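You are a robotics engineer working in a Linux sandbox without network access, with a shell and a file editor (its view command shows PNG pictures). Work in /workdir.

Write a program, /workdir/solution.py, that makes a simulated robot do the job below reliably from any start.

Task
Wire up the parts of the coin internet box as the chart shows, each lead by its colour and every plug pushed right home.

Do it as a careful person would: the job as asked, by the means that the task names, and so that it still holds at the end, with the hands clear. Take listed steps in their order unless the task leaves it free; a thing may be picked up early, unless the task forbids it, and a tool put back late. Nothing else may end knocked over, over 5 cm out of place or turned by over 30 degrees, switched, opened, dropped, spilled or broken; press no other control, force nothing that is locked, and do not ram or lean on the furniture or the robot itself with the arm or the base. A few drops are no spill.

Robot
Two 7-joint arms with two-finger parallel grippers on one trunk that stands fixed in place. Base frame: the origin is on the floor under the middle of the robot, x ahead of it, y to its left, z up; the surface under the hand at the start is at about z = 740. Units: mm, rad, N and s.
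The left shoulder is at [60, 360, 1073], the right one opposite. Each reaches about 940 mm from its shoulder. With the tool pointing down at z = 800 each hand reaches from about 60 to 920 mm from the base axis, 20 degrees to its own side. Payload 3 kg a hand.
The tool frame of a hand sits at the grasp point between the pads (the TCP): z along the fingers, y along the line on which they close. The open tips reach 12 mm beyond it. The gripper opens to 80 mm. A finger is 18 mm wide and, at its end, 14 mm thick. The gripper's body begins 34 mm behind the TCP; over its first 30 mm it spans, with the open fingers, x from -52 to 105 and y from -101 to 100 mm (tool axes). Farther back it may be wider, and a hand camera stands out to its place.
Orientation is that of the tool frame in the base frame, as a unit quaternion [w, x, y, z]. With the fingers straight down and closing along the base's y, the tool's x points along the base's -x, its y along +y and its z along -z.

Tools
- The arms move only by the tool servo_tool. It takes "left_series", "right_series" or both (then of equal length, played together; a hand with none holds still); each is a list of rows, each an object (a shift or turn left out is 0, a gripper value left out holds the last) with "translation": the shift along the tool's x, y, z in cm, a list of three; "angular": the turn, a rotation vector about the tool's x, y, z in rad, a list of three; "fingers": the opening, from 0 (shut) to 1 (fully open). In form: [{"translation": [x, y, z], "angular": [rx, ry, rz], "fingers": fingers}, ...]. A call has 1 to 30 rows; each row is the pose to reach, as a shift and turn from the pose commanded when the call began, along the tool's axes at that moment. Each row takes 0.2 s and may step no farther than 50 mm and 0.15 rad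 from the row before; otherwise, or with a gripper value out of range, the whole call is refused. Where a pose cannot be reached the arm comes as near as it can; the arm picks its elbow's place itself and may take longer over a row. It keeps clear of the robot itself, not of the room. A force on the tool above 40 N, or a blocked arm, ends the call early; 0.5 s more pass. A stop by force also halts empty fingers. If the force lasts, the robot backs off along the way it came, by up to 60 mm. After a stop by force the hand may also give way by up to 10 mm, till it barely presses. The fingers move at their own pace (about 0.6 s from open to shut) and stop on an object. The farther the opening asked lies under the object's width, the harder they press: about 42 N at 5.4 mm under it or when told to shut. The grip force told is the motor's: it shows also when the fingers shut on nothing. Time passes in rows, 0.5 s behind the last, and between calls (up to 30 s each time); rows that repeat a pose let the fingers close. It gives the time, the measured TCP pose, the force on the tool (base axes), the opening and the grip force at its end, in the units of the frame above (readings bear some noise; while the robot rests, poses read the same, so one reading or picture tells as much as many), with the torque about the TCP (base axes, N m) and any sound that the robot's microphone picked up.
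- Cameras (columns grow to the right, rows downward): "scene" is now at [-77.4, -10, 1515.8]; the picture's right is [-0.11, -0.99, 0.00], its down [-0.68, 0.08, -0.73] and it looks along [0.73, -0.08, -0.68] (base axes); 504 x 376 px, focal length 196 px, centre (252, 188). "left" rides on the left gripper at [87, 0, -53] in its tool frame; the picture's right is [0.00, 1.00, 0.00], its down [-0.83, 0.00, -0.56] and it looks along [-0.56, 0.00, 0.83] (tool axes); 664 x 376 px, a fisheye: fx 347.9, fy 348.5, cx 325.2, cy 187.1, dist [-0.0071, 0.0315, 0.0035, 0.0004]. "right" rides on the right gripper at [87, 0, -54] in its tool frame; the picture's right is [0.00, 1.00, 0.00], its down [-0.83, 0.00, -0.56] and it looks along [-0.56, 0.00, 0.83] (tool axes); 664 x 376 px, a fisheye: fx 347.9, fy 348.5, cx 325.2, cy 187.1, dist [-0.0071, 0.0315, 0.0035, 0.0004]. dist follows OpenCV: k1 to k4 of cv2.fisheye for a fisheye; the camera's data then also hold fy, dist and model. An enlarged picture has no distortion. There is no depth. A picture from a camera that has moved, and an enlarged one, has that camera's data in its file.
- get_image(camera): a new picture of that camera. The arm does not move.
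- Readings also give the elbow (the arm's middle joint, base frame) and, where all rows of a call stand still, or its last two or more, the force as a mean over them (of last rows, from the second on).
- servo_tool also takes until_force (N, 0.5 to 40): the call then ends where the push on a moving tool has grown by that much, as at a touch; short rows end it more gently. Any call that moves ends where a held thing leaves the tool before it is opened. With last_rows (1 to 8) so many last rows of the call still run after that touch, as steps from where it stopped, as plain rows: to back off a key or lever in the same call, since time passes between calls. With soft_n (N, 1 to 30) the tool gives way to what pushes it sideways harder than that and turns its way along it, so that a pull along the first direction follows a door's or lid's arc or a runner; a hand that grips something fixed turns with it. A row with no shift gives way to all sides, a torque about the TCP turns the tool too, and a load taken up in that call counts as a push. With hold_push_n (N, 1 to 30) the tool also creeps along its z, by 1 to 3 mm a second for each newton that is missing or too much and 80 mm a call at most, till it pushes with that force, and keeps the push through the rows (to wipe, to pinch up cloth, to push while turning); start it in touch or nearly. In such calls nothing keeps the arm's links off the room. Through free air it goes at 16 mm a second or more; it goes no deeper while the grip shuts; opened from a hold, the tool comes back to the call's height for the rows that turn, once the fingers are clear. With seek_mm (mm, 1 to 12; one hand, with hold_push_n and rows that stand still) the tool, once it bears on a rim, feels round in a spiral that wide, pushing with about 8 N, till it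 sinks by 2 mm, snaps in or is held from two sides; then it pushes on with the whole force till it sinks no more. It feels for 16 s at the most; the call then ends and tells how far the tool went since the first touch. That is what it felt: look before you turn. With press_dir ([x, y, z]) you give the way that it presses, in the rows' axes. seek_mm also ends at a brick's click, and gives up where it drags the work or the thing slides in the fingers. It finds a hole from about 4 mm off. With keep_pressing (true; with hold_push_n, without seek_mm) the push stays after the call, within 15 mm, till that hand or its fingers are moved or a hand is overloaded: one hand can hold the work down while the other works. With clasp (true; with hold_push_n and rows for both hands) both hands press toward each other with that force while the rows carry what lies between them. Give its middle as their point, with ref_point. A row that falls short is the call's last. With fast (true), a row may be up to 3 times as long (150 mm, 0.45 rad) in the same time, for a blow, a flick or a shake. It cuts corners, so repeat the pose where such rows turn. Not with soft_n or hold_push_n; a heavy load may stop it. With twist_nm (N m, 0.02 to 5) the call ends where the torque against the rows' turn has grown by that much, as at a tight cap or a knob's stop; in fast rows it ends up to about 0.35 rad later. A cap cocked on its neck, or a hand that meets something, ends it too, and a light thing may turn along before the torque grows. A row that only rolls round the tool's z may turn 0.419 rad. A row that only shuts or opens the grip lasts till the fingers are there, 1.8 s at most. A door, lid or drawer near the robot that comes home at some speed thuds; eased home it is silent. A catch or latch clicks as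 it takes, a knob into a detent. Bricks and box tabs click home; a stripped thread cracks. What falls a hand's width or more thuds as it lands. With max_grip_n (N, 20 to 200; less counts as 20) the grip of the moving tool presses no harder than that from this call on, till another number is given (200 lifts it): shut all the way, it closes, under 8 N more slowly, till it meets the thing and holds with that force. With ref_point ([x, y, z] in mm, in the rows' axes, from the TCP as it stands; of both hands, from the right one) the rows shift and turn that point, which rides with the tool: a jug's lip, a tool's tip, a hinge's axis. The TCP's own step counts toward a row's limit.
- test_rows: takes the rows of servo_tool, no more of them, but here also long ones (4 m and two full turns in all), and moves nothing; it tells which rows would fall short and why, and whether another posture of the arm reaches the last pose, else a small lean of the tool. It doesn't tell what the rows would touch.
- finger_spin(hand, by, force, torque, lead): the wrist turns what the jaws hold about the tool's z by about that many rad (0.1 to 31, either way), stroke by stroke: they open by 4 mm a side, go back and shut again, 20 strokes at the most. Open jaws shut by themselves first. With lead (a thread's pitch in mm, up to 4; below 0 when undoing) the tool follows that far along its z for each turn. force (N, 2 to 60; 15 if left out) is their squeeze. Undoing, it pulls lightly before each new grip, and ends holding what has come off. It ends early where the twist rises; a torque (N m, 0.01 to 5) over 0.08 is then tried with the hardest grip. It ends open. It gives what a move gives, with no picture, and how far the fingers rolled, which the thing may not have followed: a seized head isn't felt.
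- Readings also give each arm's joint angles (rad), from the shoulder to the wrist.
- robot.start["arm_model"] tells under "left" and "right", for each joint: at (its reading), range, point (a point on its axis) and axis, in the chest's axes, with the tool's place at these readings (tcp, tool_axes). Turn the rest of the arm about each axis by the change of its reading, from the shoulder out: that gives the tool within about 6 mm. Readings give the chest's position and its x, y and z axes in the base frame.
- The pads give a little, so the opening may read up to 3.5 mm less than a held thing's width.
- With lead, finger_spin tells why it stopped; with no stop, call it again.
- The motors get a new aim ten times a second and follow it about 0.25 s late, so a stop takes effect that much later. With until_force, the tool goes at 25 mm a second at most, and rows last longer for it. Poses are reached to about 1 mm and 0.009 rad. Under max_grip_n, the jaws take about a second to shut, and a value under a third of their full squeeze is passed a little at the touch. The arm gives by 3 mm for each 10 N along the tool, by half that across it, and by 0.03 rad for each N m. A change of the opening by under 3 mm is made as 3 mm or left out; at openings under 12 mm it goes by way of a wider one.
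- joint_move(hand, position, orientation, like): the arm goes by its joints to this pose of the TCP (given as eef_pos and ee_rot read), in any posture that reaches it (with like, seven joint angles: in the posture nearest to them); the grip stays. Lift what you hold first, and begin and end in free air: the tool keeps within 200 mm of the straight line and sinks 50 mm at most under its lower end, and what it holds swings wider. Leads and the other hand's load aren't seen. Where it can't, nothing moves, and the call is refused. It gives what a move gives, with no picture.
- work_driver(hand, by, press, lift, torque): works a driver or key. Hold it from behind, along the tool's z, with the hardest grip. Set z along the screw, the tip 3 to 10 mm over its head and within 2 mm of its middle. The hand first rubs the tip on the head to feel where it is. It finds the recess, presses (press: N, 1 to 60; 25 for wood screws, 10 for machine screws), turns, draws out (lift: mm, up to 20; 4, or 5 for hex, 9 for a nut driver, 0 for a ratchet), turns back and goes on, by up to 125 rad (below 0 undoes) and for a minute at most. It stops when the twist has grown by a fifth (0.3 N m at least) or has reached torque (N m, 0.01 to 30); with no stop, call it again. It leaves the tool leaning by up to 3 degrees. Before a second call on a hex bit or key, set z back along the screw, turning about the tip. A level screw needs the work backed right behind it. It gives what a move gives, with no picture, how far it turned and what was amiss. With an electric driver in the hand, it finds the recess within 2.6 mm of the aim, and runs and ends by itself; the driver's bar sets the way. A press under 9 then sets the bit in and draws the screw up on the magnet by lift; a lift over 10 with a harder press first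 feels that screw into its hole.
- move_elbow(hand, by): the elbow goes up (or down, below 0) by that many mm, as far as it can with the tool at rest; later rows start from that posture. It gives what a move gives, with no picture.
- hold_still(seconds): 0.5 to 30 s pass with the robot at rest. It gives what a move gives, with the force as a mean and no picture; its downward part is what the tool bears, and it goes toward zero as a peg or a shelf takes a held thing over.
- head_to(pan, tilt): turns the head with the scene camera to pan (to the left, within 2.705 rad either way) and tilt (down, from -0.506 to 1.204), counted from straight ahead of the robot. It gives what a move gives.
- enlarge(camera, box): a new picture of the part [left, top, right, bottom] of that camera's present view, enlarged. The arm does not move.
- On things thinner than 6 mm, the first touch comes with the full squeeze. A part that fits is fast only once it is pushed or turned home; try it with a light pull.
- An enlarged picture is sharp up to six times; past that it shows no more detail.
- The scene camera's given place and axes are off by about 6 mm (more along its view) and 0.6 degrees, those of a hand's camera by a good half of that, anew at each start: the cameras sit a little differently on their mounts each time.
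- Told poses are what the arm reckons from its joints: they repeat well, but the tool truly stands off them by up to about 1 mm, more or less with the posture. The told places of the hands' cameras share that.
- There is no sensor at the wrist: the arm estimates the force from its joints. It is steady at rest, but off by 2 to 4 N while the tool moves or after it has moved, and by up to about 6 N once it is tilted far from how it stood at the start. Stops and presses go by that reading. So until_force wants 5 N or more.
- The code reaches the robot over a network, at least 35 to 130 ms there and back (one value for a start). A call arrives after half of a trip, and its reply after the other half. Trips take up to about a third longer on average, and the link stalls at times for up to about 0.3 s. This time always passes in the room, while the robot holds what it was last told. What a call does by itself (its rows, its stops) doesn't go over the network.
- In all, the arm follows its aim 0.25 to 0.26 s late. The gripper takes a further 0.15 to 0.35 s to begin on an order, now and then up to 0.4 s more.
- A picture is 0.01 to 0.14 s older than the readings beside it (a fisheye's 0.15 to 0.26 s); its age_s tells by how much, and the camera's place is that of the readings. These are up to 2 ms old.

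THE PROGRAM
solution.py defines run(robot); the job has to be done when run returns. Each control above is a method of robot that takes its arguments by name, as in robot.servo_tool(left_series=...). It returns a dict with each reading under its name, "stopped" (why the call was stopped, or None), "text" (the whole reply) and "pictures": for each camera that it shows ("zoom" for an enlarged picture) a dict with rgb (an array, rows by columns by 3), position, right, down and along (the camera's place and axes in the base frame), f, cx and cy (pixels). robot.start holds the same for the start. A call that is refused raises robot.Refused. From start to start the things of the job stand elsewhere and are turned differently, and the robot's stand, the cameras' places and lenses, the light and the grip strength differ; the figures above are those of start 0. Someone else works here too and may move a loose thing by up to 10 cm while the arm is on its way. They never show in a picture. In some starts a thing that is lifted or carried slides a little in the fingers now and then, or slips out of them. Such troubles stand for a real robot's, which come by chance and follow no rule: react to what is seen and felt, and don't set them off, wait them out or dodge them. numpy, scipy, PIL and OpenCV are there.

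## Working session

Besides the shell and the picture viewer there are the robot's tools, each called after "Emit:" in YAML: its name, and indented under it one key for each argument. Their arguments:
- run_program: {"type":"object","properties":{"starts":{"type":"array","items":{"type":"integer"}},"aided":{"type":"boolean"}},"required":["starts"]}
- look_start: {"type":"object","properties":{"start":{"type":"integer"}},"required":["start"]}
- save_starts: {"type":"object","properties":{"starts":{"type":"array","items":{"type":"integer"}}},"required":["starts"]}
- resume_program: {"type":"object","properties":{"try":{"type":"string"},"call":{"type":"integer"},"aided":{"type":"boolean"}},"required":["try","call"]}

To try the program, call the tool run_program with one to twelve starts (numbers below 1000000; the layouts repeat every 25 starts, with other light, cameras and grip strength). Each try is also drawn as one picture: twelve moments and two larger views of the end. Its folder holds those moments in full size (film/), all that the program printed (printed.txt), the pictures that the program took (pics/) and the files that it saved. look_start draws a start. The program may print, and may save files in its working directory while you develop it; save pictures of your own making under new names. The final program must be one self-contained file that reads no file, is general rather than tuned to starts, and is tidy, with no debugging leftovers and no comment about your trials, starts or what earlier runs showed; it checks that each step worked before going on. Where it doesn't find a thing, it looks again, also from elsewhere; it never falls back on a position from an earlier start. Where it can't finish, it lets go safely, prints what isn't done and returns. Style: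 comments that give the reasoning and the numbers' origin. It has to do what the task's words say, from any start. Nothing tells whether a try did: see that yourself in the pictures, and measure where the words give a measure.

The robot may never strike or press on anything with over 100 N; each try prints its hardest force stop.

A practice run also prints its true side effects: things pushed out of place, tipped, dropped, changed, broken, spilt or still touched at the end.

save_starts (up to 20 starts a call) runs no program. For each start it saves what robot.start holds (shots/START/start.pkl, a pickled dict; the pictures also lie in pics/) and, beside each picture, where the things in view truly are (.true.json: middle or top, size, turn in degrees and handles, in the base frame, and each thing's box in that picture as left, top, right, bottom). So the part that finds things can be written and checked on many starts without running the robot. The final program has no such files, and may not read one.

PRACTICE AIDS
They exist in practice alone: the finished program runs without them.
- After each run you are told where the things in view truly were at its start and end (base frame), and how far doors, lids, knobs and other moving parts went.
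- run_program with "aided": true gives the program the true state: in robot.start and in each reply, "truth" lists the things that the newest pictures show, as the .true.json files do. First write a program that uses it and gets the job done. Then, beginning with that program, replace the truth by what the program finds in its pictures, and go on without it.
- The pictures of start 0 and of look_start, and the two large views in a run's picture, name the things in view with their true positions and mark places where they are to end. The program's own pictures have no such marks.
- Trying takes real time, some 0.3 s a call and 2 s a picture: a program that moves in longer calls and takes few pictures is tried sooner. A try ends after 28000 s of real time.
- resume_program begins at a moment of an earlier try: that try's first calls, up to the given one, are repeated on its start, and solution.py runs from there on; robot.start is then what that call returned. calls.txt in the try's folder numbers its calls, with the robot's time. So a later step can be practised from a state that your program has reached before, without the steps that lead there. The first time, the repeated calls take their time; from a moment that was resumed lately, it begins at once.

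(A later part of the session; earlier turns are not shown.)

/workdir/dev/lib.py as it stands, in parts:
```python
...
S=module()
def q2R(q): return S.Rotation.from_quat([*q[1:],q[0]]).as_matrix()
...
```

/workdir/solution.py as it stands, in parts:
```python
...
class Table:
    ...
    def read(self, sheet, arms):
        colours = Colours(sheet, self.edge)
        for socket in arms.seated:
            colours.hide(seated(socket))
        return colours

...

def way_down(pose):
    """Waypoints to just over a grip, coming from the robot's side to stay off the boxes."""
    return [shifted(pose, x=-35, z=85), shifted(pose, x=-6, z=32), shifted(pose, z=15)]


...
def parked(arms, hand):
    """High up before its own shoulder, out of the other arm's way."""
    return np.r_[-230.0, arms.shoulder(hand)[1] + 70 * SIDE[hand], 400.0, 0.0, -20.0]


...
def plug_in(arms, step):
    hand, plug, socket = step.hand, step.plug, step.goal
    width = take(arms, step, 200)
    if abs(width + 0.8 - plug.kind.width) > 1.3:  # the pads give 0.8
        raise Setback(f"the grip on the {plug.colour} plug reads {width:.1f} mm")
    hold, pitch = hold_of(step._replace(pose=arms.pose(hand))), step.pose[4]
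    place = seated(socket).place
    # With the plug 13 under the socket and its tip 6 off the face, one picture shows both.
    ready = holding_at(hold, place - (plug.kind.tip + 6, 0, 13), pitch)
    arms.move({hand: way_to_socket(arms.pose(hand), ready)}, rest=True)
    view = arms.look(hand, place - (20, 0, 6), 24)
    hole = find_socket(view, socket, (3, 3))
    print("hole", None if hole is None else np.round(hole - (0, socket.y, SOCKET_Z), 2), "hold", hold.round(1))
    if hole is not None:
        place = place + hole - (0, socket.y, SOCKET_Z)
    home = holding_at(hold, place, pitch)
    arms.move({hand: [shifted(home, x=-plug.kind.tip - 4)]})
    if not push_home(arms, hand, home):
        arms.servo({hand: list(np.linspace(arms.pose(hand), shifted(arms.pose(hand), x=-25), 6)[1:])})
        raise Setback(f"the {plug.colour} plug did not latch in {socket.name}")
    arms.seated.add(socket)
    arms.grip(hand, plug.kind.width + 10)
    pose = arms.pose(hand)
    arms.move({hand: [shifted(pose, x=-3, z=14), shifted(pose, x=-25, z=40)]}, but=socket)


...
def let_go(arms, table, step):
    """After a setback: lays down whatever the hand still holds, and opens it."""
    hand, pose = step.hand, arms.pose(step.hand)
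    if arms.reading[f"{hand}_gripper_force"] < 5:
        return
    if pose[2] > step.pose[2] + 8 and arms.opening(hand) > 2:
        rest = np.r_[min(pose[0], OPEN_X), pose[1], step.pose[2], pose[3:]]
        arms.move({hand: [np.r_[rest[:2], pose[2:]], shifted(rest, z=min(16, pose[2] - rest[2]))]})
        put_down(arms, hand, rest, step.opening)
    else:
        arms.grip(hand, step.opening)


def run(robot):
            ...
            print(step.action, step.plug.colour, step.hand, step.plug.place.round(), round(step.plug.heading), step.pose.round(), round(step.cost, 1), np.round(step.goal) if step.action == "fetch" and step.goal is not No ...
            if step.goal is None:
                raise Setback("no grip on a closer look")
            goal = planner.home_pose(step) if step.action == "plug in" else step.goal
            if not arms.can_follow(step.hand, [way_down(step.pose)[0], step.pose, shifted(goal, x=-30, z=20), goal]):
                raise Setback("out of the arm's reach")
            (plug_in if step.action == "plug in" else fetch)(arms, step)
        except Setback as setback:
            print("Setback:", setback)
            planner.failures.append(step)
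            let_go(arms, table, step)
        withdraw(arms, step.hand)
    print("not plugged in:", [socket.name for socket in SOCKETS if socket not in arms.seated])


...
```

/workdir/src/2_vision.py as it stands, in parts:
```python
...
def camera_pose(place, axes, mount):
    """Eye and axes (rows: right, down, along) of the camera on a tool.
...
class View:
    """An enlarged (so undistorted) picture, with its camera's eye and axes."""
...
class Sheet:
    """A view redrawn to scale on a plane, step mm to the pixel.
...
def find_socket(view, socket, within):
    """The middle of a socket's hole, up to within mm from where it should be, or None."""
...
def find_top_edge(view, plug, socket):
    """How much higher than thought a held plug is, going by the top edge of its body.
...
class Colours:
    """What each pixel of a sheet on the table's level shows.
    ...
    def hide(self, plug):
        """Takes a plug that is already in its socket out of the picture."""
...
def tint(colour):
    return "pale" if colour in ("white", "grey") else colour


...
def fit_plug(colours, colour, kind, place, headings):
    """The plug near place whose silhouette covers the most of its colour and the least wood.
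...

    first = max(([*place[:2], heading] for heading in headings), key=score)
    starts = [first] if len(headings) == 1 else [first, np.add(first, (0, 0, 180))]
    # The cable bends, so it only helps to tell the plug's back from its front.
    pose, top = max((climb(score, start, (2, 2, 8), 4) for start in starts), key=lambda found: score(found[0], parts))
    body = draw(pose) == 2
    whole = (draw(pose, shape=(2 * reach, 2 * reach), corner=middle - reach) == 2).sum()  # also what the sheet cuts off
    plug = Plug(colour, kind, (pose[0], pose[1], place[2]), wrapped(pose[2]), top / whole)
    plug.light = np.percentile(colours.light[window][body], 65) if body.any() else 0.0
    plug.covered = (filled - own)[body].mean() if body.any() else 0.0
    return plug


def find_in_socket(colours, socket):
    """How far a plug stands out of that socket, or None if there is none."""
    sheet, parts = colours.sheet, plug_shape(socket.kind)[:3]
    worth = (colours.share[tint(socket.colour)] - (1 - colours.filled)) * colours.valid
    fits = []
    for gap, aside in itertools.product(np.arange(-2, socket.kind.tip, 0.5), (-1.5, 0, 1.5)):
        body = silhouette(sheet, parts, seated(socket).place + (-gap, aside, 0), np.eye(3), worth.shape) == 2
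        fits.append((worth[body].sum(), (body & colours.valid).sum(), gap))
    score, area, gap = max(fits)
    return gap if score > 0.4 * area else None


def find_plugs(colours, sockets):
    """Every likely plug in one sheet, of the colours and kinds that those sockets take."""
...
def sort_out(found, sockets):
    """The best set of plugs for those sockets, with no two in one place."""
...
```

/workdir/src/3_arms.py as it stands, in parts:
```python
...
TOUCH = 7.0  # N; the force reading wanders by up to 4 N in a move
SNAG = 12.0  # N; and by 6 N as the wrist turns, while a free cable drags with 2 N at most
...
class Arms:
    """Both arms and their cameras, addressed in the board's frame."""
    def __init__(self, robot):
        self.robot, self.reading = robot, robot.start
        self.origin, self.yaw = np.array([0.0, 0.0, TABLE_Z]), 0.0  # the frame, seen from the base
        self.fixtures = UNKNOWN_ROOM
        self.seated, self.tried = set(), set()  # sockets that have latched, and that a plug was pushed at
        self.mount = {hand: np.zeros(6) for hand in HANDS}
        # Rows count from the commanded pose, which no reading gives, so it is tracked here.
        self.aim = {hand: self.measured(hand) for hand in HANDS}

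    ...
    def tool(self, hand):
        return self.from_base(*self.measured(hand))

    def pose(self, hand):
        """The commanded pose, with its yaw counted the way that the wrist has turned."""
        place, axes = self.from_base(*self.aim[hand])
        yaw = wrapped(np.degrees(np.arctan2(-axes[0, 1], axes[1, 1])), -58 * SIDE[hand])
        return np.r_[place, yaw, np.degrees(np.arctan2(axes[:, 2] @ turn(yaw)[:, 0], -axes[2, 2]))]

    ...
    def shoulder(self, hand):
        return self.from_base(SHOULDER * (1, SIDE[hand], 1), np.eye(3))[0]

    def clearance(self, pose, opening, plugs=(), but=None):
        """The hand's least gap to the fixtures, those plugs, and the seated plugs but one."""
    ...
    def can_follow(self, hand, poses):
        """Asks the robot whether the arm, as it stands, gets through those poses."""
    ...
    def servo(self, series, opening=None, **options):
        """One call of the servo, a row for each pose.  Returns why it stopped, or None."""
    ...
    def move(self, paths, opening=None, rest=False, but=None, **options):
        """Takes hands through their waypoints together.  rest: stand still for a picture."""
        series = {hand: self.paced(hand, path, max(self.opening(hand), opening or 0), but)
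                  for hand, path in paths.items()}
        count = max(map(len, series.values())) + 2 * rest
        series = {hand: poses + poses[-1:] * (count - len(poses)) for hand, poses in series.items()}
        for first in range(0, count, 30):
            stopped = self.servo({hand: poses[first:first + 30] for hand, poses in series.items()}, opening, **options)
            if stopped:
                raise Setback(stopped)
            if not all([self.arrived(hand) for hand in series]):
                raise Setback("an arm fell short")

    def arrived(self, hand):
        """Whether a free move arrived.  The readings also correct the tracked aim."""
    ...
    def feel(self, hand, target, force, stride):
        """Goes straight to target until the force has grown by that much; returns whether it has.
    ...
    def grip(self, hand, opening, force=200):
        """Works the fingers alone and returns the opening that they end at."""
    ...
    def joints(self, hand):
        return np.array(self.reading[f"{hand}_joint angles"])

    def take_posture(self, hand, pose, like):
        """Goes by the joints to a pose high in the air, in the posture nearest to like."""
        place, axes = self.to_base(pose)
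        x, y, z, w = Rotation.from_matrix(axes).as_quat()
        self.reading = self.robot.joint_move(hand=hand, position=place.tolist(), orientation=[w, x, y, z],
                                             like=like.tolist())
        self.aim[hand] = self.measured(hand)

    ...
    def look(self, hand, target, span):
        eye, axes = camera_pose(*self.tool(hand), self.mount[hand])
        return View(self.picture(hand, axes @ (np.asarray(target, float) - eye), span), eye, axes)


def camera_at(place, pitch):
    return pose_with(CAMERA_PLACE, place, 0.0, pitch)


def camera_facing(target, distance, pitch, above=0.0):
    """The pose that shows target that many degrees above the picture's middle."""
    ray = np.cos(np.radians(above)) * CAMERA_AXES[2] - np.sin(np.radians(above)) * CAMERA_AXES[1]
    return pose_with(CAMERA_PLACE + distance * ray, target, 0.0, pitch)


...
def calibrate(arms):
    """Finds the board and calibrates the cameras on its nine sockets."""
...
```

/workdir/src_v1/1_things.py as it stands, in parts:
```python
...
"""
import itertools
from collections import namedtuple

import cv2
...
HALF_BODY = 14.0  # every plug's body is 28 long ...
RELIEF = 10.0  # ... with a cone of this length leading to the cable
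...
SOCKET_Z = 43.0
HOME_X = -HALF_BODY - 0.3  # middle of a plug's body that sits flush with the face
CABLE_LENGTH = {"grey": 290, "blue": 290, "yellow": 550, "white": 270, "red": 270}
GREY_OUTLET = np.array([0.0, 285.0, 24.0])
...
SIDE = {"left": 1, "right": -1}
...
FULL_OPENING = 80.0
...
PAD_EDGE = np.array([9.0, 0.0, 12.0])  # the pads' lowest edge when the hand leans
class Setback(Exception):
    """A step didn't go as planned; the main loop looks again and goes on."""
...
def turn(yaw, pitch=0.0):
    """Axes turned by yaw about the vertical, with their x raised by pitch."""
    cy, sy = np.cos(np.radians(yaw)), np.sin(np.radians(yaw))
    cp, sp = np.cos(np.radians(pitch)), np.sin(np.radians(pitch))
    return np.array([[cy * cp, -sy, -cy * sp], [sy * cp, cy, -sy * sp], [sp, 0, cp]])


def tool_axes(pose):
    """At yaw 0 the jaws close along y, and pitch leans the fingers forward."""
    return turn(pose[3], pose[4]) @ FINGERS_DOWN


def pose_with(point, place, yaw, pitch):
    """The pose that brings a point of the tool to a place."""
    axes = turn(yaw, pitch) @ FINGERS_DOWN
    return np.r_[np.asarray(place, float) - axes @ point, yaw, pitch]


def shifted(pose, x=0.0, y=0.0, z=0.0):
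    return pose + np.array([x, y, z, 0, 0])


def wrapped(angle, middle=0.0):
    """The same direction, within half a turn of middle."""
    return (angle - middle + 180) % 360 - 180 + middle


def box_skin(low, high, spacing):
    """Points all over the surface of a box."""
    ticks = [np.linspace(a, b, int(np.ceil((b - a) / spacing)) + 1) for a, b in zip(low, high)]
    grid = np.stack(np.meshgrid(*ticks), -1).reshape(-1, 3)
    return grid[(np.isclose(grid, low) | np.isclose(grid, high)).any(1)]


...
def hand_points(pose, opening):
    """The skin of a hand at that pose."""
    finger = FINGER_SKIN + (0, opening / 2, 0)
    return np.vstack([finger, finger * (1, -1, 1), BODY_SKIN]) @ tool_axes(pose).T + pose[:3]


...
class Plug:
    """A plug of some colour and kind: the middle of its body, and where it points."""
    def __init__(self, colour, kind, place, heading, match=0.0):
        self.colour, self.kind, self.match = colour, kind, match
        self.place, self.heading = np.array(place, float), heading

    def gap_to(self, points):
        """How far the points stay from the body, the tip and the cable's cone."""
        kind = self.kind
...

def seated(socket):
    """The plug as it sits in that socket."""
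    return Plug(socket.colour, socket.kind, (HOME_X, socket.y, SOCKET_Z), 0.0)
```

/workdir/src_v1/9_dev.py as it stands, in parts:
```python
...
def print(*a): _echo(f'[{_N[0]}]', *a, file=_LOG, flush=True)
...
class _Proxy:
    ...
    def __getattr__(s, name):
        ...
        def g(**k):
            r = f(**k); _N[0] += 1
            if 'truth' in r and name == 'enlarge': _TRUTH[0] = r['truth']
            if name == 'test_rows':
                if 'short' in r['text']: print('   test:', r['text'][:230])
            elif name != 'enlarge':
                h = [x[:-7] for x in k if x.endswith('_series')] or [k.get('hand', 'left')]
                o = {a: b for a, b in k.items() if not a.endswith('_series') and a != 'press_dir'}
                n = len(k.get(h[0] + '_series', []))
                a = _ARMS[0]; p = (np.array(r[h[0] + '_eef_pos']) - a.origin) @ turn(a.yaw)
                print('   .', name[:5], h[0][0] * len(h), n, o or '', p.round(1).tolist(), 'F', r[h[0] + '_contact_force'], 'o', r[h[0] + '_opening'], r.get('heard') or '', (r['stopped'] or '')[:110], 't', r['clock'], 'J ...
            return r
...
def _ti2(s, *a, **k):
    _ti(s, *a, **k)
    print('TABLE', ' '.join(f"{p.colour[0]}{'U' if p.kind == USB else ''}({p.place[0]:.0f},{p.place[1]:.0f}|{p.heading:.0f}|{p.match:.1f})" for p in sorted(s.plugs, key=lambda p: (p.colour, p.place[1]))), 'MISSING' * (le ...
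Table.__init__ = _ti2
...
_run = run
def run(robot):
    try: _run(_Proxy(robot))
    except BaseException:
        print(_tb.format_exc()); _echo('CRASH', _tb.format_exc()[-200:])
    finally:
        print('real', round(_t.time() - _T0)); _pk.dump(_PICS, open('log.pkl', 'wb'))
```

```bash
cd /workdir && cat > src/4_table.py <<'E'

# -------------------------------------------------------- looking at the table

MAP_CORNER = np.array([-700.0, -290.0])  # y and x of the first cell of the 1 mm cable maps
MAP_SHAPE = (300, 1200)
# Four overlapping pictures cover all that the leads can reach beside the board.
SURVEY = {"left": (310, 37), "right": (-237, -510)}
STRIDE = 6.0  # between the points of a traced cable


def survey_pose(hand, back=0.0):
    """The camera 480 over the table and looking almost straight down, or set back from there."""
    return camera_at((-190 - back, np.mean(SURVEY[hand]), 480 - back), -20 + back / 8)


def table_sheet(view, middle, size):
    """Drawn on the level of a lying plug's axis."""
    return Sheet(view, np.array([middle[0], middle[1], 6.0]), (0, 1, 0), (1, 0, 0), size, 0.5)


def overlook(arms):
    return [table_sheet(arms.look(hand, (-125, y, 6), 185), (-135, y), (364, 300))
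            for hand in HANDS for y in SURVEY[hand]]


def find_table_edge(sheet):
    """The x at which the wood gives way to the grey floor."""
    x = sheet.points[:, 0, 0]
    red, _, blue = np.log(np.median(sheet.rgb, 1) + 8).T
    warmth = red - blue
    floor = (warmth < np.median(warmth[(x > -130) & (x < -30)]) - 0.2) & (x < -130)
    floor = np.convolve(floor, np.ones(30), "full")[:len(x)] == 30  # 15 mm of it, more than any cable
    return x[floor].max() if floor.any() else x[0]


def cells(points):
    """Indices into a cable map."""
    index = np.round(np.asarray(points)[..., 1::-1] - MAP_CORNER).astype(int)
    return np.clip(index[..., 1], 0, MAP_SHAPE[0] - 1), np.clip(index[..., 0], 0, MAP_SHAPE[1] - 1)


def distances_to(mask):
    return cv2.distanceTransform((~mask).astype(np.uint8), cv2.DIST_L2, 3)


class Table:
    """What the hands see from their survey poses.

    plugs lie loose, half_in stand in a socket without having latched, and the
    open sockets are empty.  cables holds a map for each tint.
    """

    def __init__(self, arms, edge=None):
        self.arms = arms
        sheets = overlook(arms)
        self.edge = np.median([find_table_edge(sheet) for sheet in sheets]) if edge is None else edge
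        layers = [Colours(sheet, self.edge) for sheet in sheets]
        self.eyes = [sheet.eye for sheet in sheets]
        self.half_in = self.check_sockets(layers)
        self.open = [socket for socket in SOCKETS if socket not in arms.seated and socket not in self.half_in]
        found = [plug for colours in layers for plug in find_plugs(self.without_plugged(colours), self.open)]
        self.plugs = sort_out(found, self.open)
        if len(self.plugs) < len(self.open):  # look again, from another side
            arms.move({hand: [survey_pose(hand, back=110)] for hand in HANDS}, rest=True)
            for sheet in overlook(arms):
                found += find_plugs(self.without_plugged(Colours(sheet, self.edge)), self.open)
            self.plugs = sort_out(found, self.open)
        self.plugs = [plug for plug in self.plugs if plug.place[0] > self.edge + 8]  # the others hang
        self.cables = {name: np.zeros(MAP_SHAPE, bool) for name in layers[0].share}
        self.map_cables(layers)

    def check_sockets(self, layers):
        """Strikes off plugs that have been pulled loose; returns those that are still half in."""
        arms, half_in = self.arms, {}
        for socket in SOCKETS:
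            if socket in arms.tried:
                gap = find_in_socket(min(layers, key=lambda c: abs(c.sheet.points[..., 1].mean() - socket.y)), socket)
                # From this far a gap is good to 1.5 mm, and a latch holds up to 2 mm out.  If
                # a plug still seems to stand out after it has latched thrice, the latch is right.
                if gap is None or (gap > 3 and arms.latches[socket] < 3):
                    arms.seated.discard(socket)
                if gap is None:
                    arms.tried.discard(socket)
                elif socket not in arms.seated:
                    half_in[socket] = seated(socket, max(gap, 0))
        return half_in

    def without_plugged(self, colours):
        for plug in [*map(seated, self.arms.seated), *self.half_in.values()]:
            colours.hide(plug)
        return colours

    def map_cables(self, layers):
        for colours in layers:
            for plug in self.plugs:
                colours.hide(plug)
            for name, share in colours.share.items():
                # A cable is 8 pixels wide; the fringes of other colours are thinner.
                cable = cv2.morphologyEx((share > 0.5).astype(np.uint8), cv2.MORPH_OPEN, np.ones((4, 4))) > 0
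                self.cables[name][cells(colours.sheet.points[cable])] = True
        self.gaps = {name: distances_to(cable) for name, cable in self.cables.items()}
        self.room = np.min(list(self.gaps.values()), 0)  # from every cell to the nearest cable

    def look_closer(self, hand, spot, plug):
        """Maps the cables round spot anew, and measures the plug again if it lies there."""
        sheet = table_sheet(self.arms.look(hand, spot, 75), spot, (140, 140))
        colours = self.without_plugged(Colours(sheet, self.edge))
        if plug.match and np.linalg.norm((plug.place - spot)[:2]) < 40:
            again = fit_plug(colours, plug.colour, plug.kind, plug.place, [plug.heading])
            if again.match < 0.7 * plug.match or np.linalg.norm(again.place - plug.place) > 7:
                raise Setback(f"the {plug.colour} plug is no longer where it was")
            plug.place, plug.heading, plug.covered = again.place, again.heading, again.covered
        for cable in self.cables.values():
            cable[cells(sheet.points[sheet.seen])] = False
        self.map_cables([colours])

    def anchor(self, colour):
        """Where that lead's cable leaves its fixed end, or None while both ends are loose."""
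        if colour == "grey":
            return GREY_OUTLET
        ends = [socket for socket in SOCKETS if socket.colour == colour and socket not in self.open]
        return np.array([HOME_X - HALF_BODY - RELIEF, ends[0].y, SOCKET_Z]) if ends else None

    def trace(self, colour, start, heading):
        """Points along a cable, from start till it ends, leaves the table or is lost."""
        own = np.exp(-self.gaps[tint(colour)] / 2)
        worth = np.maximum(own, 0.45 * (self.room < 1))  # it may run on under another cable
        path, bends = [np.array(start[:2], float)], np.arange(-45, 46, 5)
        while len(path) * STRIDE < CABLE_LENGTH[colour] and path[-1][0] > self.edge + 3:
            ways = np.array([turn(heading + bend)[:2, 0] for bend in bends])
            ahead = path[-1] + ways[:, None] * np.arange(2, 18, 2)[:, None]
            scores = worth[cells(ahead)].mean(1) - (bends / 100) ** 2
            if scores.max() < 0.25 and len(path) > 2:  # the start may be hidden by its own plug
                break
            heading += bends[scores.argmax()]
            path.append(path[-1] + STRIDE * ways[scores.argmax()])
        while len(path) > 1 and own[cells(path[-1])] < 0.3:
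            path.pop()
        return np.array(path)

    def cable_of(self, plug):
        return self.trace(plug.colour, plug.place - turn(plug.heading)[:, 0] * (HALF_BODY + RELIEF), plug.heading + 180)

    def cable_to_missing(self, colour):
        """The cable that leads to an end that can't be seen, traced from the lead's other end."""
        others, anchor = [plug for plug in self.plugs if plug.colour == colour], self.anchor(colour)
        if others:
            return self.cable_of(others[0])
        if anchor is None:
            return np.empty((0, 2))
        eye = min(self.eyes, key=lambda eye: abs(eye[1] - anchor[1]))
        start = anchor - (8, 0, 0)
        return self.trace(colour, eye + (start - eye) * (eye[2] - 6) / (eye[2] - start[2]), 180)

    def clutter(self, pose, opening):
        """How much of the hand's underside would come down on cables.

        A cable on the table is 4 high, and 8 where it crosses another.
        """
        points = hand_points(pose, opening)
        points = points[points[:, 2] < 9]
        over = points[self.room[cells(points)] < 2.5, 2]
        return min(0.03 * (9 - over).sum(), 2.0) + 3.0 * (over < 4.2).any()

    def caught(self, step):
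        """The cost of other cables that lie between the jaws.

        The pads pass over one that lies flat, but would pinch one that is raised:
        one that runs over the plug, or hangs from a socket near by.
        """
        low = step.pose[:3] + tool_axes(step.pose) @ (PAD_EDGE * (np.sign(step.pose[4]), 1, 1))
        grid = np.stack(np.meshgrid(np.arange(-11, 12, 2), np.linspace(-0.5, 0.5, 21) * (step.opening + 4), 0), -1)
        area = cells(grid.reshape(-1, 3) @ turn(step.pose[3]).T + step.pose[:3])
        cost = 0.0
        for name, gaps in self.gaps.items():
            if gaps[area].min() < 1 and (name != tint(step.plug.colour) or step.action == "plug in"):
                hangs = any(tint(socket.colour) == name and np.hypot(low[0], low[1] - socket.y) < 185
                            for socket in SOCKETS if socket not in self.open)
                cost += 12.0 if hangs or step.plug.covered > 0.04 else 4.0 if low[2] < 4.2 else 0.5
        return cost

E
cat > src/5_plan.py <<'E'

# ------------------------------------------------------------------ planning

# pose and opening are those of the grip; goal is a socket, or the pose at which to let go.
Step = namedtuple("Step", "cost action plug hand pose opening goal")

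MARGIN = 1.3  # least gap to anything fixed; the calibrated hand is good to under 1 mm
OPEN_X = -112.0  # from here outward the hand, 101 to each side, fits across any plug
CARRY = 62.0  # lift that takes a held plug over the seated ones, whose tops are at 50

# Side grips as (pitch, TCP behind the body's front, cost).  The hand leans so that it clears the
# boxes' faces, but beyond 33 its camera meets the table.  Only the steep grip clears the antenna.
SIDE_GRIPS = ((25, 18.0, 0.0), (28, 21.0, 0.3), (31, 23.8, 0.6))
# Heights of the pads' lowest edge: deep for a firm hold, or just over a loose cable.
SIDE_HEIGHTS = ((2.8, 0.0), (4.8, 0.5))
# End-to-end pinches as (extra yaw, pitch, the pads' lowest edge short of the plug's axis, cost).
# The steeper ones reach nearer the boxes; the last turn the camera away over their tops.
PINCHES = ((0, 25, 3.5, 0.0), (0, 29, 3.5, 0.3), (0, 33, 3.5, 0.8), (0, 33, 5.0, 1.5), (0, 35, 6.0, 2.5),
           (180, -33, 4.0, 3.0), (180, -36, 5.5, 3.5))
PINCH_HEIGHT, PINCH_OPENING = 8.8, 64.0  # the pads pass over cables, and round a plug 52 long


def wrist_yaw(hand, yaw):
    """That yaw, counted within the wrist's range."""
    return wrapped(yaw, -58 * SIDE[hand])


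def way_down(pose):
    """Waypoints to just over a grip, coming from the robot's side to stay off the boxes."""
    return [shifted(pose, x=-35, z=85), shifted(pose, x=-6, z=32), shifted(pose, z=15)]


def way_to_socket(pose, ready):
    """From a side grip on the table to the pose ready in front of a socket.

    The hand turns to face the boxes while it is still far enough out to do so.
    """
    over = np.r_[min(pose[0] - 6, OPEN_X - 8), pose[1], pose[2] + CARRY, pose[3:]]
    facing = np.r_[-95.0, ready[1], pose[2] + CARRY, ready[3:]]
    return [shifted(pose, z=15), shifted(pose, x=-6, z=32), over, facing, shifted(ready, x=-8, z=8), ready]


def hold_of(plug, pose):
    """Where the middle of the plug is in the tool once the jaws have centred it."""
    return (plug.place - pose[:3]) @ tool_axes(pose) * (1, 0, 1)


def home_pose(step):
    return pose_with(hold_of(step.plug, step.pose), seated(step.goal).place, 0.0, step.pose[4])


def in_loop(colour, points):
    """Whether points lie under the loop that a short lead makes once both its ends are in."""
    ends = [socket.y for socket in SOCKETS if socket.colour == colour] + [GREY_OUTLET[1]] * (colour == "grey")
    width = abs(ends[0] - ends[1])
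    # Two straight legs and a half circle, from behind the plugs' cones; 20 to spare.
    depth = 2 * HALF_BODY + RELIEF + (CABLE_LENGTH[colour] - (np.pi / 2 - 1) * width) / 2
    return (np.abs(points[..., 1] - np.mean(ends)) < width / 2 + 20) & (points[..., 0] > -depth - 20)


def cheapest(steps, is_possible):
    return next(filter(is_possible, sorted(steps, key=lambda step: step.cost)), None)


class Planner:
    """Chooses the next step for one look at the table.

    Costs are in no unit: 1 is a slight drawback, and 10 a likely failure.
    """

    def __init__(self, table, history):
        self.table, self.arms, self.history = table, table.arms, history

    def fits(self, pose, opening, but=None):
        plugs = [plug for plug in (*self.table.plugs, *self.table.half_in.values()) if plug is not but]
        return all(self.arms.clearance(at, opening, plugs) >= MARGIN for at in (pose, *way_down(pose)[1:]))

    def priced(self, step):
        """Adds the cost of cables in the way, and of earlier tries that left the plug where it is."""
        tries = sum(2.0 + 4.0 * (past.hand == step.hand and np.abs(past.pose - step.pose).max() < 2.5)
                    for past in self.history
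                    if past.action == step.action and np.linalg.norm(past.plug.place - step.plug.place) < 12)
        cables = self.table.caught(step) + self.table.clutter(step.pose, step.opening) * (step.action != "tug")
        return step._replace(cost=step.cost + tries + cables)

    def socket_for(self, plug):
        """A lead's left plug goes to its left socket, so that the cable doesn't cross itself."""
        def alike(things):
            return [thing for thing in things if (thing.colour, thing.kind) == (plug.colour, plug.kind)]

        sockets, twins = alike(self.table.open), [twin for twin in alike(self.table.plugs) if twin is not plug]
        if twins:
            return sockets[0] if plug.place[1] > twins[0].place[1] else sockets[-1]
        return min(sockets, key=lambda socket: abs(socket.y - plug.place[1]))

    def side_grips(self, plug, socket, hands):
        """Ways to take a plug by its sides, camera behind it, that also work at its socket."""
        for hand, askew, (pitch, back, lean_cost), (height, height_cost) in itertools.product(
                hands, (0, 12, -12, 24, -24), SIDE_GRIPS, SIDE_HEIGHTS):
            # The jaws square up a plug that lies askew, about the middle of the pads' touch.
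            yaw = wrist_yaw(hand, plug.heading + askew)
            touch = plug.place + turn(plug.heading)[:, 0] * (HALF_BODY - back + 3)
            pose = pose_with(PAD_EDGE, (0, 0, height), yaw, pitch)
            pose[:2] = (touch - 3 * turn(yaw)[:, 0])[:2]
            step = Step(lean_cost + height_cost + (askew / 17) ** 2, "plug in", plug, hand, pose, None, socket)
            strain = self.arms.strain(hand, pose) + self.arms.strain(hand, home_pose(step))
            if np.isfinite(strain) and self.arms.clearance(home_pose(step), plug.kind.width + 8) >= MARGIN:
                for room, room_cost in ((16, 0.0), (8, 0.6)):
                    opening = plug.kind.width + room + 30 * abs(np.sin(np.radians(askew)))
                    yield step._replace(cost=step.cost + room_cost + strain, opening=opening)

    def plug_in(self, plug, hands=HANDS):
        """The best way to plug it in straight from where it lies, or None."""
        steps = map(self.priced, self.side_grips(plug, self.socket_for(plug), hands))
        return cheapest(steps, lambda step: self.fits(step.pose, step.opening))

    def out_of_reach(self, plug, socket):
        """Whether the boxes or the arms' range forbid a side grip, other leads aside."""
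        return not any(self.arms.clearance(step.pose, step.opening) >= MARGIN
                       for step in self.side_grips(plug, socket, HANDS))

    def press(self, socket, hands=HANDS):
        """The best way to take hold of a plug that stands in its socket, or None."""
        plug, steps = self.table.half_in[socket], []
        for hand, (pitch, back, cost) in itertools.product(hands, SIDE_GRIPS):
            pose = pose_with(PAD_EDGE, (0, socket.y, SOCKET_Z - 3.2), 0.0, pitch)
            pose[0] = plug.place[0] + HALF_BODY - back
            step = Step(cost + self.arms.strain(hand, pose), "press", plug, hand, pose, plug.kind.width + 12, socket)
            if np.isfinite(step.cost) and self.arms.clearance(home_pose(step), step.opening) >= MARGIN:
                steps.append(step._replace(cost=step.cost + 3 * sum(past.goal is socket for past in self.history)))
        return cheapest(steps, lambda step: self.fits(step.pose, step.opening))

    def spot_costs(self, plug, spots):
        """How bad each spot is for that plug to lie on: it should be bare, in the open and well on the table."""
        table = self.table
        around = np.array([(a, b, 0) for a in (-14, 0, 14) for b in (-24, -8, 8, 24)])
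        others = np.min([gaps for name, gaps in table.gaps.items() if name != tint(plug.colour)], 0)
        costs = (np.clip(8 - others[cells(spots[:, None] + around)], 0, 8).mean(1)
                 + np.clip(table.edge + 60 - spots[:, 0], 0, None) / 15
                 + np.clip(spots[:, 0] - OPEN_X + 8, 0, None) / 15)
        for other in table.plugs:
            if other is not plug:
                costs += np.clip(65 - np.linalg.norm(spots - other.place, axis=1), 0, None) / 8
        for colour in set(CABLE_LENGTH) - {plug.colour, "yellow"}:
            if not any(socket.colour == colour for socket in table.open):
                costs += 3.0 * in_loop(colour, spots)
        return costs

    def too_far(self, colour, spots, length):
        """Whether that much cable is too short to reach from the lead's fixed end to each spot."""
        anchor = self.table.anchor(colour)
        return np.zeros(len(spots), bool) if anchor is None else np.linalg.norm(spots - anchor, axis=1) > length - 25

    def pinches(self, plug, hands):
        """Ways to take a plug end to end: the hand then lies along the boxes."""
        for hand, side, askew, (flip, pitch, short, cost) in itertools.product(
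                hands, (90, -90), (0, 7, -7, 14, -14), PINCHES):
            lean = plug.heading + side
            edge = (*(plug.place - short * turn(lean)[:, 0])[:2], PINCH_HEIGHT)
            pose = pose_with(PAD_EDGE * (np.sign(pitch), 1, 1), edge, wrist_yaw(hand, lean + askew + flip), pitch)
            cost += (askew / 10) ** 2 + self.arms.strain(hand, pose) + (wrapped(lean) / 90) ** 2
            if np.isfinite(cost) and self.arms.clearance(pose, PINCH_OPENING) >= MARGIN:
                yield Step(cost, "fetch", plug, hand, pose, PINCH_OPENING, None)

    def with_resting_place(self, step):
        """A pinch with the best pose to put its plug down at, or None.

        That is a good spot near by from which a side grip works.  The plug is turned
        somewhat toward the boxes, because its cable turns it back when it is let go.
        """
        plug, socket = step.plug, self.socket_for(step.plug)
        heading = np.sign(plug.heading) * max(min(abs(plug.heading), 68), abs(plug.heading) - 55)
        toward = np.clip(socket.y - plug.place[1], -400, 400)
        spots = np.array([(x, y, plug.place[2]) for x in np.arange(OPEN_X, self.table.edge + 35, -8)
                          for y in plug.place[1] + np.arange(min(toward, 0) - 80, max(toward, 0) + 81, 10)])
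        distances = np.linalg.norm(spots - plug.place, axis=1)
        costs = self.spot_costs(plug, spots) + distances / 60
        backs = spots - (HALF_BODY + RELIEF) * turn(heading)[:, 0]
        costs[(distances < 25) | self.too_far(plug.colour, backs, CABLE_LENGTH[plug.colour])] = np.inf
        swing = heading - plug.heading
        for index in np.argsort(costs)[:150]:
            goal = np.r_[spots[index] + turn(swing) @ (step.pose[:3] - plug.place), step.pose[3] + swing, step.pose[4]]
            cost = costs[index] / 2 + self.arms.strain(step.hand, goal)
            settled = Plug(plug.colour, plug.kind, spots[index], heading + np.sign(heading) * 15)
            if np.isfinite(cost) and self.fits(goal, step.opening, plug) and not self.out_of_reach(settled, socket):
                return step._replace(cost=step.cost + cost, goal=goal)
        return None

    def first_with_goal(self, grips, with_goal):
        """The cheapest of the grips that fits and has somewhere to go, or None."""
        grips = sorted(map(self.priced, grips), key=lambda step: step.cost)
        grips = itertools.islice((step for step in grips if self.fits(step.pose, step.opening)), 6)
        return next(filter(None, map(with_goal, grips)), None)

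    def fetch(self, plug, hands=HANDS):
        """The best way to carry it out into the open, or None."""
        return self.first_with_goal(self.pinches(plug, hands), self.with_resting_place)

    def cable_grips(self, plug, cable, hands):
        """Ways to take a cable that lies on the table, fingers upright; goal tells how far along it is."""
        for index, hand, flip, askew in itertools.product(range(3, min(len(cable) - 2, 30)), hands, (0, 180), (0, 25, -25)):
            along = cable[index - 2] - cable[index + 2]
            yaw = wrist_yaw(hand, np.degrees(np.arctan2(along[1], along[0])) + flip + askew)
            pose = np.r_[cable[index], PAD_EDGE[2] + MARGIN + 0.1, yaw, 0.0]
            cost = index * STRIDE / 50 + (askew / 25) ** 2 + self.arms.strain(hand, pose)
            if np.isfinite(cost) and pose[0] > self.table.edge + 12 and self.table.gaps[tint(plug.colour)][cells(pose)] < 1:
                yield Step(cost, "tug", plug, hand, pose, 24.0, index * STRIDE)

    def with_tug_goal(self, step, cable, unseen):
        """A cable grip with the best pose to draw it to, or None.  unseen: cable beyond the traced part.

        The plug trails the hand by the cable between them, on the line from where it was.
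        """
        plug, along = step.plug, step.goal
        goals = np.array([(x, y, 6.0) for x in np.arange(-50, self.table.edge + 25, -10)
                          for y in step.pose[1] + np.arange(-240, 241, 15)])
        ways = goals - (*cable[0], 6.0)
        lengths = np.linalg.norm(ways, axis=1) + 1e-9
        spots = goals - ways * ((along + unseen + HALF_BODY + RELIEF) / lengths)[:, None]
        costs = self.spot_costs(plug, spots) + np.linalg.norm(goals - step.pose[:3], axis=1) / 120
        costs[(lengths < along + 40) | self.too_far(plug.colour, goals, CABLE_LENGTH[plug.colour] - along - unseen)] = np.inf
        run = cable[int(along / STRIDE) + 2] - cable[int(along / STRIDE) - 2]
        for index in np.argsort(costs)[:150]:
            swing = wrapped(np.degrees(np.arctan2(ways[index, 1], ways[index, 0]) - np.arctan2(run[1], run[0])))
            goal = np.r_[goals[index, :2], step.pose[2] + 3, step.pose[3] + np.clip(swing, -50, 50), 0.0]
            cost = costs[index] / 2 + self.arms.strain(step.hand, goal)
            if np.isfinite(cost) and self.fits(goal, step.opening, plug):
                return step._replace(cost=step.cost + cost, goal=goal)
        return None

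    def tug(self, plug, hands=HANDS):
        """The best way to draw it into the open by its cable, or None.  A plug that wasn't seen has no match."""
        if plug.match:
            cable, unseen = self.table.cable_of(plug), 0.0
        else:
            cable = self.table.cable_to_missing(plug.colour)[::-1]
            unseen = np.clip(CABLE_LENGTH[plug.colour] - len(cable) * STRIDE, 10, 120)
        return self.first_with_goal(self.cable_grips(plug, cable, hands),
                                    lambda step: self.with_tug_goal(step, cable, unseen))

    def missing_plugs(self):
        """A stand-in, where its cable was last seen, for each plug that should lie loose and wasn't found."""
        for colour in CABLE_LENGTH:
            sockets = [socket for socket in self.table.open if socket.colour == colour]
            if len(sockets) > sum(plug.colour == colour for plug in self.table.plugs):
                cable = self.table.cable_to_missing(colour)
                if len(cable):
                    yield Plug(colour, sockets[0].kind, (*cable[-1], 6.0), 0.0)

    def burying(self, step):
        """The cost of the plugs that this one's cable would come to lie over."""
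        plug, table = step.plug, self.table
        if plug.colour == "yellow":  # its long loop covers the most, so it goes last
            return 7.0
        others = np.array([other.place for other in table.plugs if other.colour != plug.colour]).reshape(-1, 3)
        if table.anchor(plug.colour) is not None:
            return 4.0 * in_loop(plug.colour, others).sum() - 1
        far_ends = [other.place for other in table.plugs if other.colour == plug.colour and other is not plug]
        corners = np.array([(-38, step.goal.y, 6), (-100, step.goal.y, 6), *far_ends])
        cable = np.vstack([np.linspace(a, b, 30) for a, b in zip(corners, corners[1:])])
        return 2.5 * sum(np.linalg.norm(cable - other, axis=1).min() < 28 for other in others)

    def choose(self):
        """The best step of all, or None."""
        table = self.table
        options = [(0, self.press(socket)) for socket in table.half_in]
        # A plug that hangs over the edge comes first.  One that is hidden may yet be uncovered.
        options += [(0 if plug.place[0] < table.edge + 12 else 16, self.tug(plug)) for plug in self.missing_plugs()]
        for plug in table.plugs:
            step, later = self.plug_in(plug), 8 * plug.covered
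            if step:
                # Of a lead's two ends, the one that has farther to go is first: that leaves the other slack.
                options.append((10 + later + self.burying(step) - abs(step.goal.y - plug.place[1]) / 150, step))
            if step is None or step.cost > 5:
                # Plugs by the boxes are brought out before anything is plugged in over them.
                later += 0 if step is None and self.out_of_reach(plug, self.socket_for(plug)) else 16
                step = self.fetch(plug)
                options.append((later, step))
                if step is None or step.cost > 7:
                    options.append((later + 3, self.tug(plug)))
        ranked = [(rank + step.cost, step) for rank, step in options if step]
        return min(ranked, key=lambda pair: pair[0])[1] if ranked else None

    def revise(self, step):
        """The same kind of step by the same hand, planned again on what a closer look showed."""
        if step.action == "press":
            return step
        again = {"plug in": self.plug_in, "fetch": self.fetch, "tug": self.tug}[step.action](step.plug, [step.hand])
        if again is None or (again.cost > step.cost + 6 and not self.was_tried(step)):
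            raise Setback(f"from near by, the {step.plug.colour} lead can't be gripped as planned")
        return again

    def was_tried(self, step):
        return any(np.linalg.norm(past.plug.place - step.plug.place) < 12 for past in self.history)

E
cat > src/6_work.py <<'E'

# ---------------------------------------------------------------- the steps

PUSHES = (18.0, 28.0, 36.0)  # N; a latch takes 5 to 25, and the robot stops at 40
UNDER = 16.0  # a plug held this far under its socket leaves the socket in view
HIGH = 215.0  # from this height on, the whole hand is over the tallest box
MOST_STEPS = 50


def other(hand):
    return HANDS[1 - HANDS.index(hand)]


def parked(arms, hand):
    """High up before its own shoulder, out of the other arm's way."""
    return np.r_[-230.0, arms.shoulder(hand)[1] + 70 * SIDE[hand], 400.0, 0.0, -20.0]


def come_closer(arms, table, step):
    """Parks the other hand and looks at the grip from near by, as steeply as the arm's reach allows."""
    hand, spot = step.hand, np.r_[step.pose[:2], 6.0]
    views = [camera_facing(spot, 300, pitch, above=14) for pitch in (-12, -4, 4, 12, 20)]
    views = [np.r_[min(view[0], -70), view[1], max(view[2], HIGH), view[3:]] for view in views]
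    view = min(views, key=lambda view: arms.strain(hand, view))
    arms.move({other(hand): [parked(arms, other(hand))]})
    arms.move({hand: [view]}, rest=True)
    if step.action != "press":
        table.look_closer(hand, spot, step.plug)


def check_reach(arms, step):
    goal = home_pose(step) if isinstance(step.goal, Socket) else step.goal
    if not arms.can_follow(step.hand, [way_down(step.pose)[0], step.pose, shifted(goal, x=-30, z=20), goal]):
        raise Setback(f"the {step.plug.colour} lead is out of the {step.hand} arm's reach")


def take(arms, step, force):
    """Comes down round the plug or cable, feeling its way, and shuts.  Returns the opening."""
    hand, above = step.hand, way_down(step.pose)
    arms.move({hand: [np.r_[min(above[0][0], OPEN_X - 25), above[0][1], HIGH, above[0][3:]], *above]}, step.opening)
    # The pads should end a little over the table; on a cable they go down till they feel it.
    arms.feel(hand, shifted(step.pose, z=-0.6 * (step.action == "tug")), TOUCH, 2.0)
    if arms.tool(hand)[0][2] > step.pose[2] + 2.5:
        raise Setback(f"the fingers landed on something by the {step.plug.colour} lead")
    return arms.grip(hand, 0, force)


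def put_down(arms, hand, pose, opening):
    """Lowers what the hand holds till it touches the table, and lets go."""
    arms.feel(hand, shifted(pose, z=0.5), TOUCH, 2.0)
    arms.grip(hand, opening)


def relocate(arms, step):
    """Fetches a plug or tugs its cable.  A light grip is enough for both."""
    hand, width = step.hand, take(arms, step, 20)
    # A pinch reads 27 on the body and up to 52 on tip and cone; a cable reads about 3.
    if not (width > 20 if step.action == "fetch" else 1 < width < 6):
        raise Setback(f"the grip on the {step.plug.colour} lead reads {width:.1f} mm")
    lift = 26  # over other plugs, and no more: the cable drags whatever lies on it
    way = [shifted(step.pose, x=-3, z=12), shifted(step.pose, x=-12, z=lift)]
    if step.pose[0] > -53:  # straight out first, since turning takes room
        way.append(np.r_[-65.0, way[-1][1:]])
    arms.move({hand: [*way, shifted(step.goal, z=lift), shifted(step.goal, z=9)]}, until_force=SNAG)
    put_down(arms, hand, step.goal, step.opening)


def push_home(arms, hand, home, kind, seek):
    """Pushes the held plug into the socket before it; returns whether the latch was heard.

    The latch starts to bear 4 mm before home and clicks 2 mm before it, so there is
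    one more push after the click.  A plug may sit some mm off along the fingers, so
    every push ends by force, not at a place.
    """
    def clicked():
        return "snap" in str(arms.reading.get("heard"))

    def short_of_home():
        return home[0] - arms.tool(hand)[0][0]

    def push(force):
        # At 3.3 N a mm; the hand itself never gets more than 4 mm past home.
        arms.feel(hand, np.r_[home[0] + 4 + force / 3.3, line], force, 0.7)
        return clicked()

    line = home[1:]
    arms.feel(hand, shifted(home, x=4), 9.0, 1.5)
    latched = clicked() or push(PUSHES[0])
    if not latched and seek and short_of_home() > kind.tip - 3:  # on the rim: the arm feels round for the hole
        forward = arms.tool(hand)[1][0]
        arms.servo({hand: [arms.pose(hand)] * 5}, hold_push_n=14, seek_mm=5, press_dir=forward.tolist())
        latched, line = clicked(), arms.pose(hand)[1:]
    for force in PUSHES[1:]:
        latched = latched or (short_of_home() < kind.tip + 2 and push(force))
    if latched:
        push(PUSHES[0])
    # Take the push off before the jaws open, or the hand would spring into the box.
    arms.servo({hand: [np.r_[arms.tool(hand)[0][0] - 0.5, line]] * 2})
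    return latched


def aim_at(arms, hand, plug, socket, hold):
    """The home pose, corrected by one picture that shows both the held plug and its socket."""
    place, axes = arms.tool(hand)
    view = arms.look(hand, seated(socket).place - (20, 0, 7), 26)
    rise = find_top_edge(view, Plug(plug.colour, plug.kind, place + axes @ hold, 0.0), socket)
    hole = find_socket(view, socket, (3, 3))
    target = seated(socket).place - (0, 0, rise)
    if hole is not None:
        target += hole - (0, socket.y, SOCKET_Z)
    return pose_with(hold, target, 0.0, arms.pose(hand)[4])


def plug_in(arms, step):
    """Takes a plug from the table, or one that is half in, and pushes it home."""
    hand, plug, socket = step.hand, step.plug, step.goal
    width = take(arms, step, 200)
    if abs(width + 0.8 - plug.kind.width) > 1.3:  # the pads give 0.8
        arms.tried.discard(socket)
        raise Setback(f"the grip on the {plug.colour} plug reads {width:.1f} mm")
    hold = hold_of(plug, arms.pose(hand))
    home = pose_with(hold, seated(socket).place, 0.0, step.pose[4])
    ready = shifted(home, x=-plug.kind.tip - 8, z=-UNDER)
    latched = step.action == "press" and push_home(arms, hand, home, plug.kind, seek=False)
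    for attempt in range(0 if latched else 2):
        if attempt == 0 and step.action == "plug in":
            arms.move({hand: way_to_socket(arms.pose(hand), ready)}, rest=True, until_force=SNAG)
        else:
            draw_out(arms, hand, ready)
            arms.move({hand: [ready]}, rest=True, until_force=SNAG)
        if abs(arms.opening(hand) - width) > 1:
            raise Setback(f"the {plug.colour} plug slipped")
        home = aim_at(arms, hand, plug, socket, hold)
        arms.move({hand: [np.r_[ready[0], home[1:]]]})
        arms.tried.add(socket)
        latched = push_home(arms, hand, home, plug.kind, seek=attempt > 0)
        if latched:
            break
    if not latched:
        draw_out(arms, hand, ready)
        raise Setback(f"the {plug.colour} plug did not latch in {socket.name}")
    arms.seated.add(socket)
    arms.latches[socket] += 1
    arms.grip(hand, plug.kind.width + 10)
    arms.move({hand: [shifted(arms.pose(hand), x=-3, z=14), shifted(arms.pose(hand), x=-15, z=35)]},
              but=socket, until_force=SNAG)


def draw_out(arms, hand, ready):
    """Draws the held plug straight back from its socket."""
    arms.feel(hand, np.r_[ready[0], arms.pose(hand)[1:]], 35.0, 2.0)
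    arms.arrived(hand)


def let_go(arms, step):
    """After a setback: lays whatever the hand still holds back where it came from, and opens it."""
    hand, pose = step.hand, arms.pose(step.hand)
    if arms.reading[f"{hand}_gripper_force"] < 5:
        return
    rest = step.pose
    if step.action == "press":  # it came from the socket; it goes on the table before it
        rest = np.r_[OPEN_X, rest[1], rest[2] - SOCKET_Z + 6.5, rest[3:]]
    try:
        if arms.opening(hand) > 1 and np.linalg.norm((pose - step.pose)[:3]) > 6:
            level = rest[2] + (26 if step.action in ("fetch", "tug") else CARRY)
            out = np.r_[min(pose[0], -95 if abs(pose[3]) < 30 else OPEN_X - 8), pose[1], level, pose[3:]]
            over = np.r_[min(rest[0] - 6, OPEN_X - 8), rest[1], level, rest[3:]]
            if np.linalg.norm((pose - rest)[:2]) < 15:
                out = over = pose
            arms.move({hand: [out, over, *way_down(rest)[1:]]}, until_force=SNAG + 6)
            put_down(arms, hand, rest, step.opening)
    finally:
        arms.grip(hand, step.opening)


def rise(arms, hand):
    """Takes an empty hand up out of the leads, feeling for any that it has hooked."""
    for back, aside in ((10, 0), (0, 0), (25, 30), (25, -30), (60, 0)):
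        pose = arms.pose(hand)
        if pose[2] > HIGH - 5:
            return
        try:
            if pose[2] < 75:
                arms.move({hand: [shifted(pose, x=-back / 3, z=14), np.r_[pose[0] - back, pose[1] + aside, 80, pose[3:]]]},
                          until_force=SNAG)
            pose = arms.pose(hand)
            # Wide open, the fingers can't carry a plug off between them.
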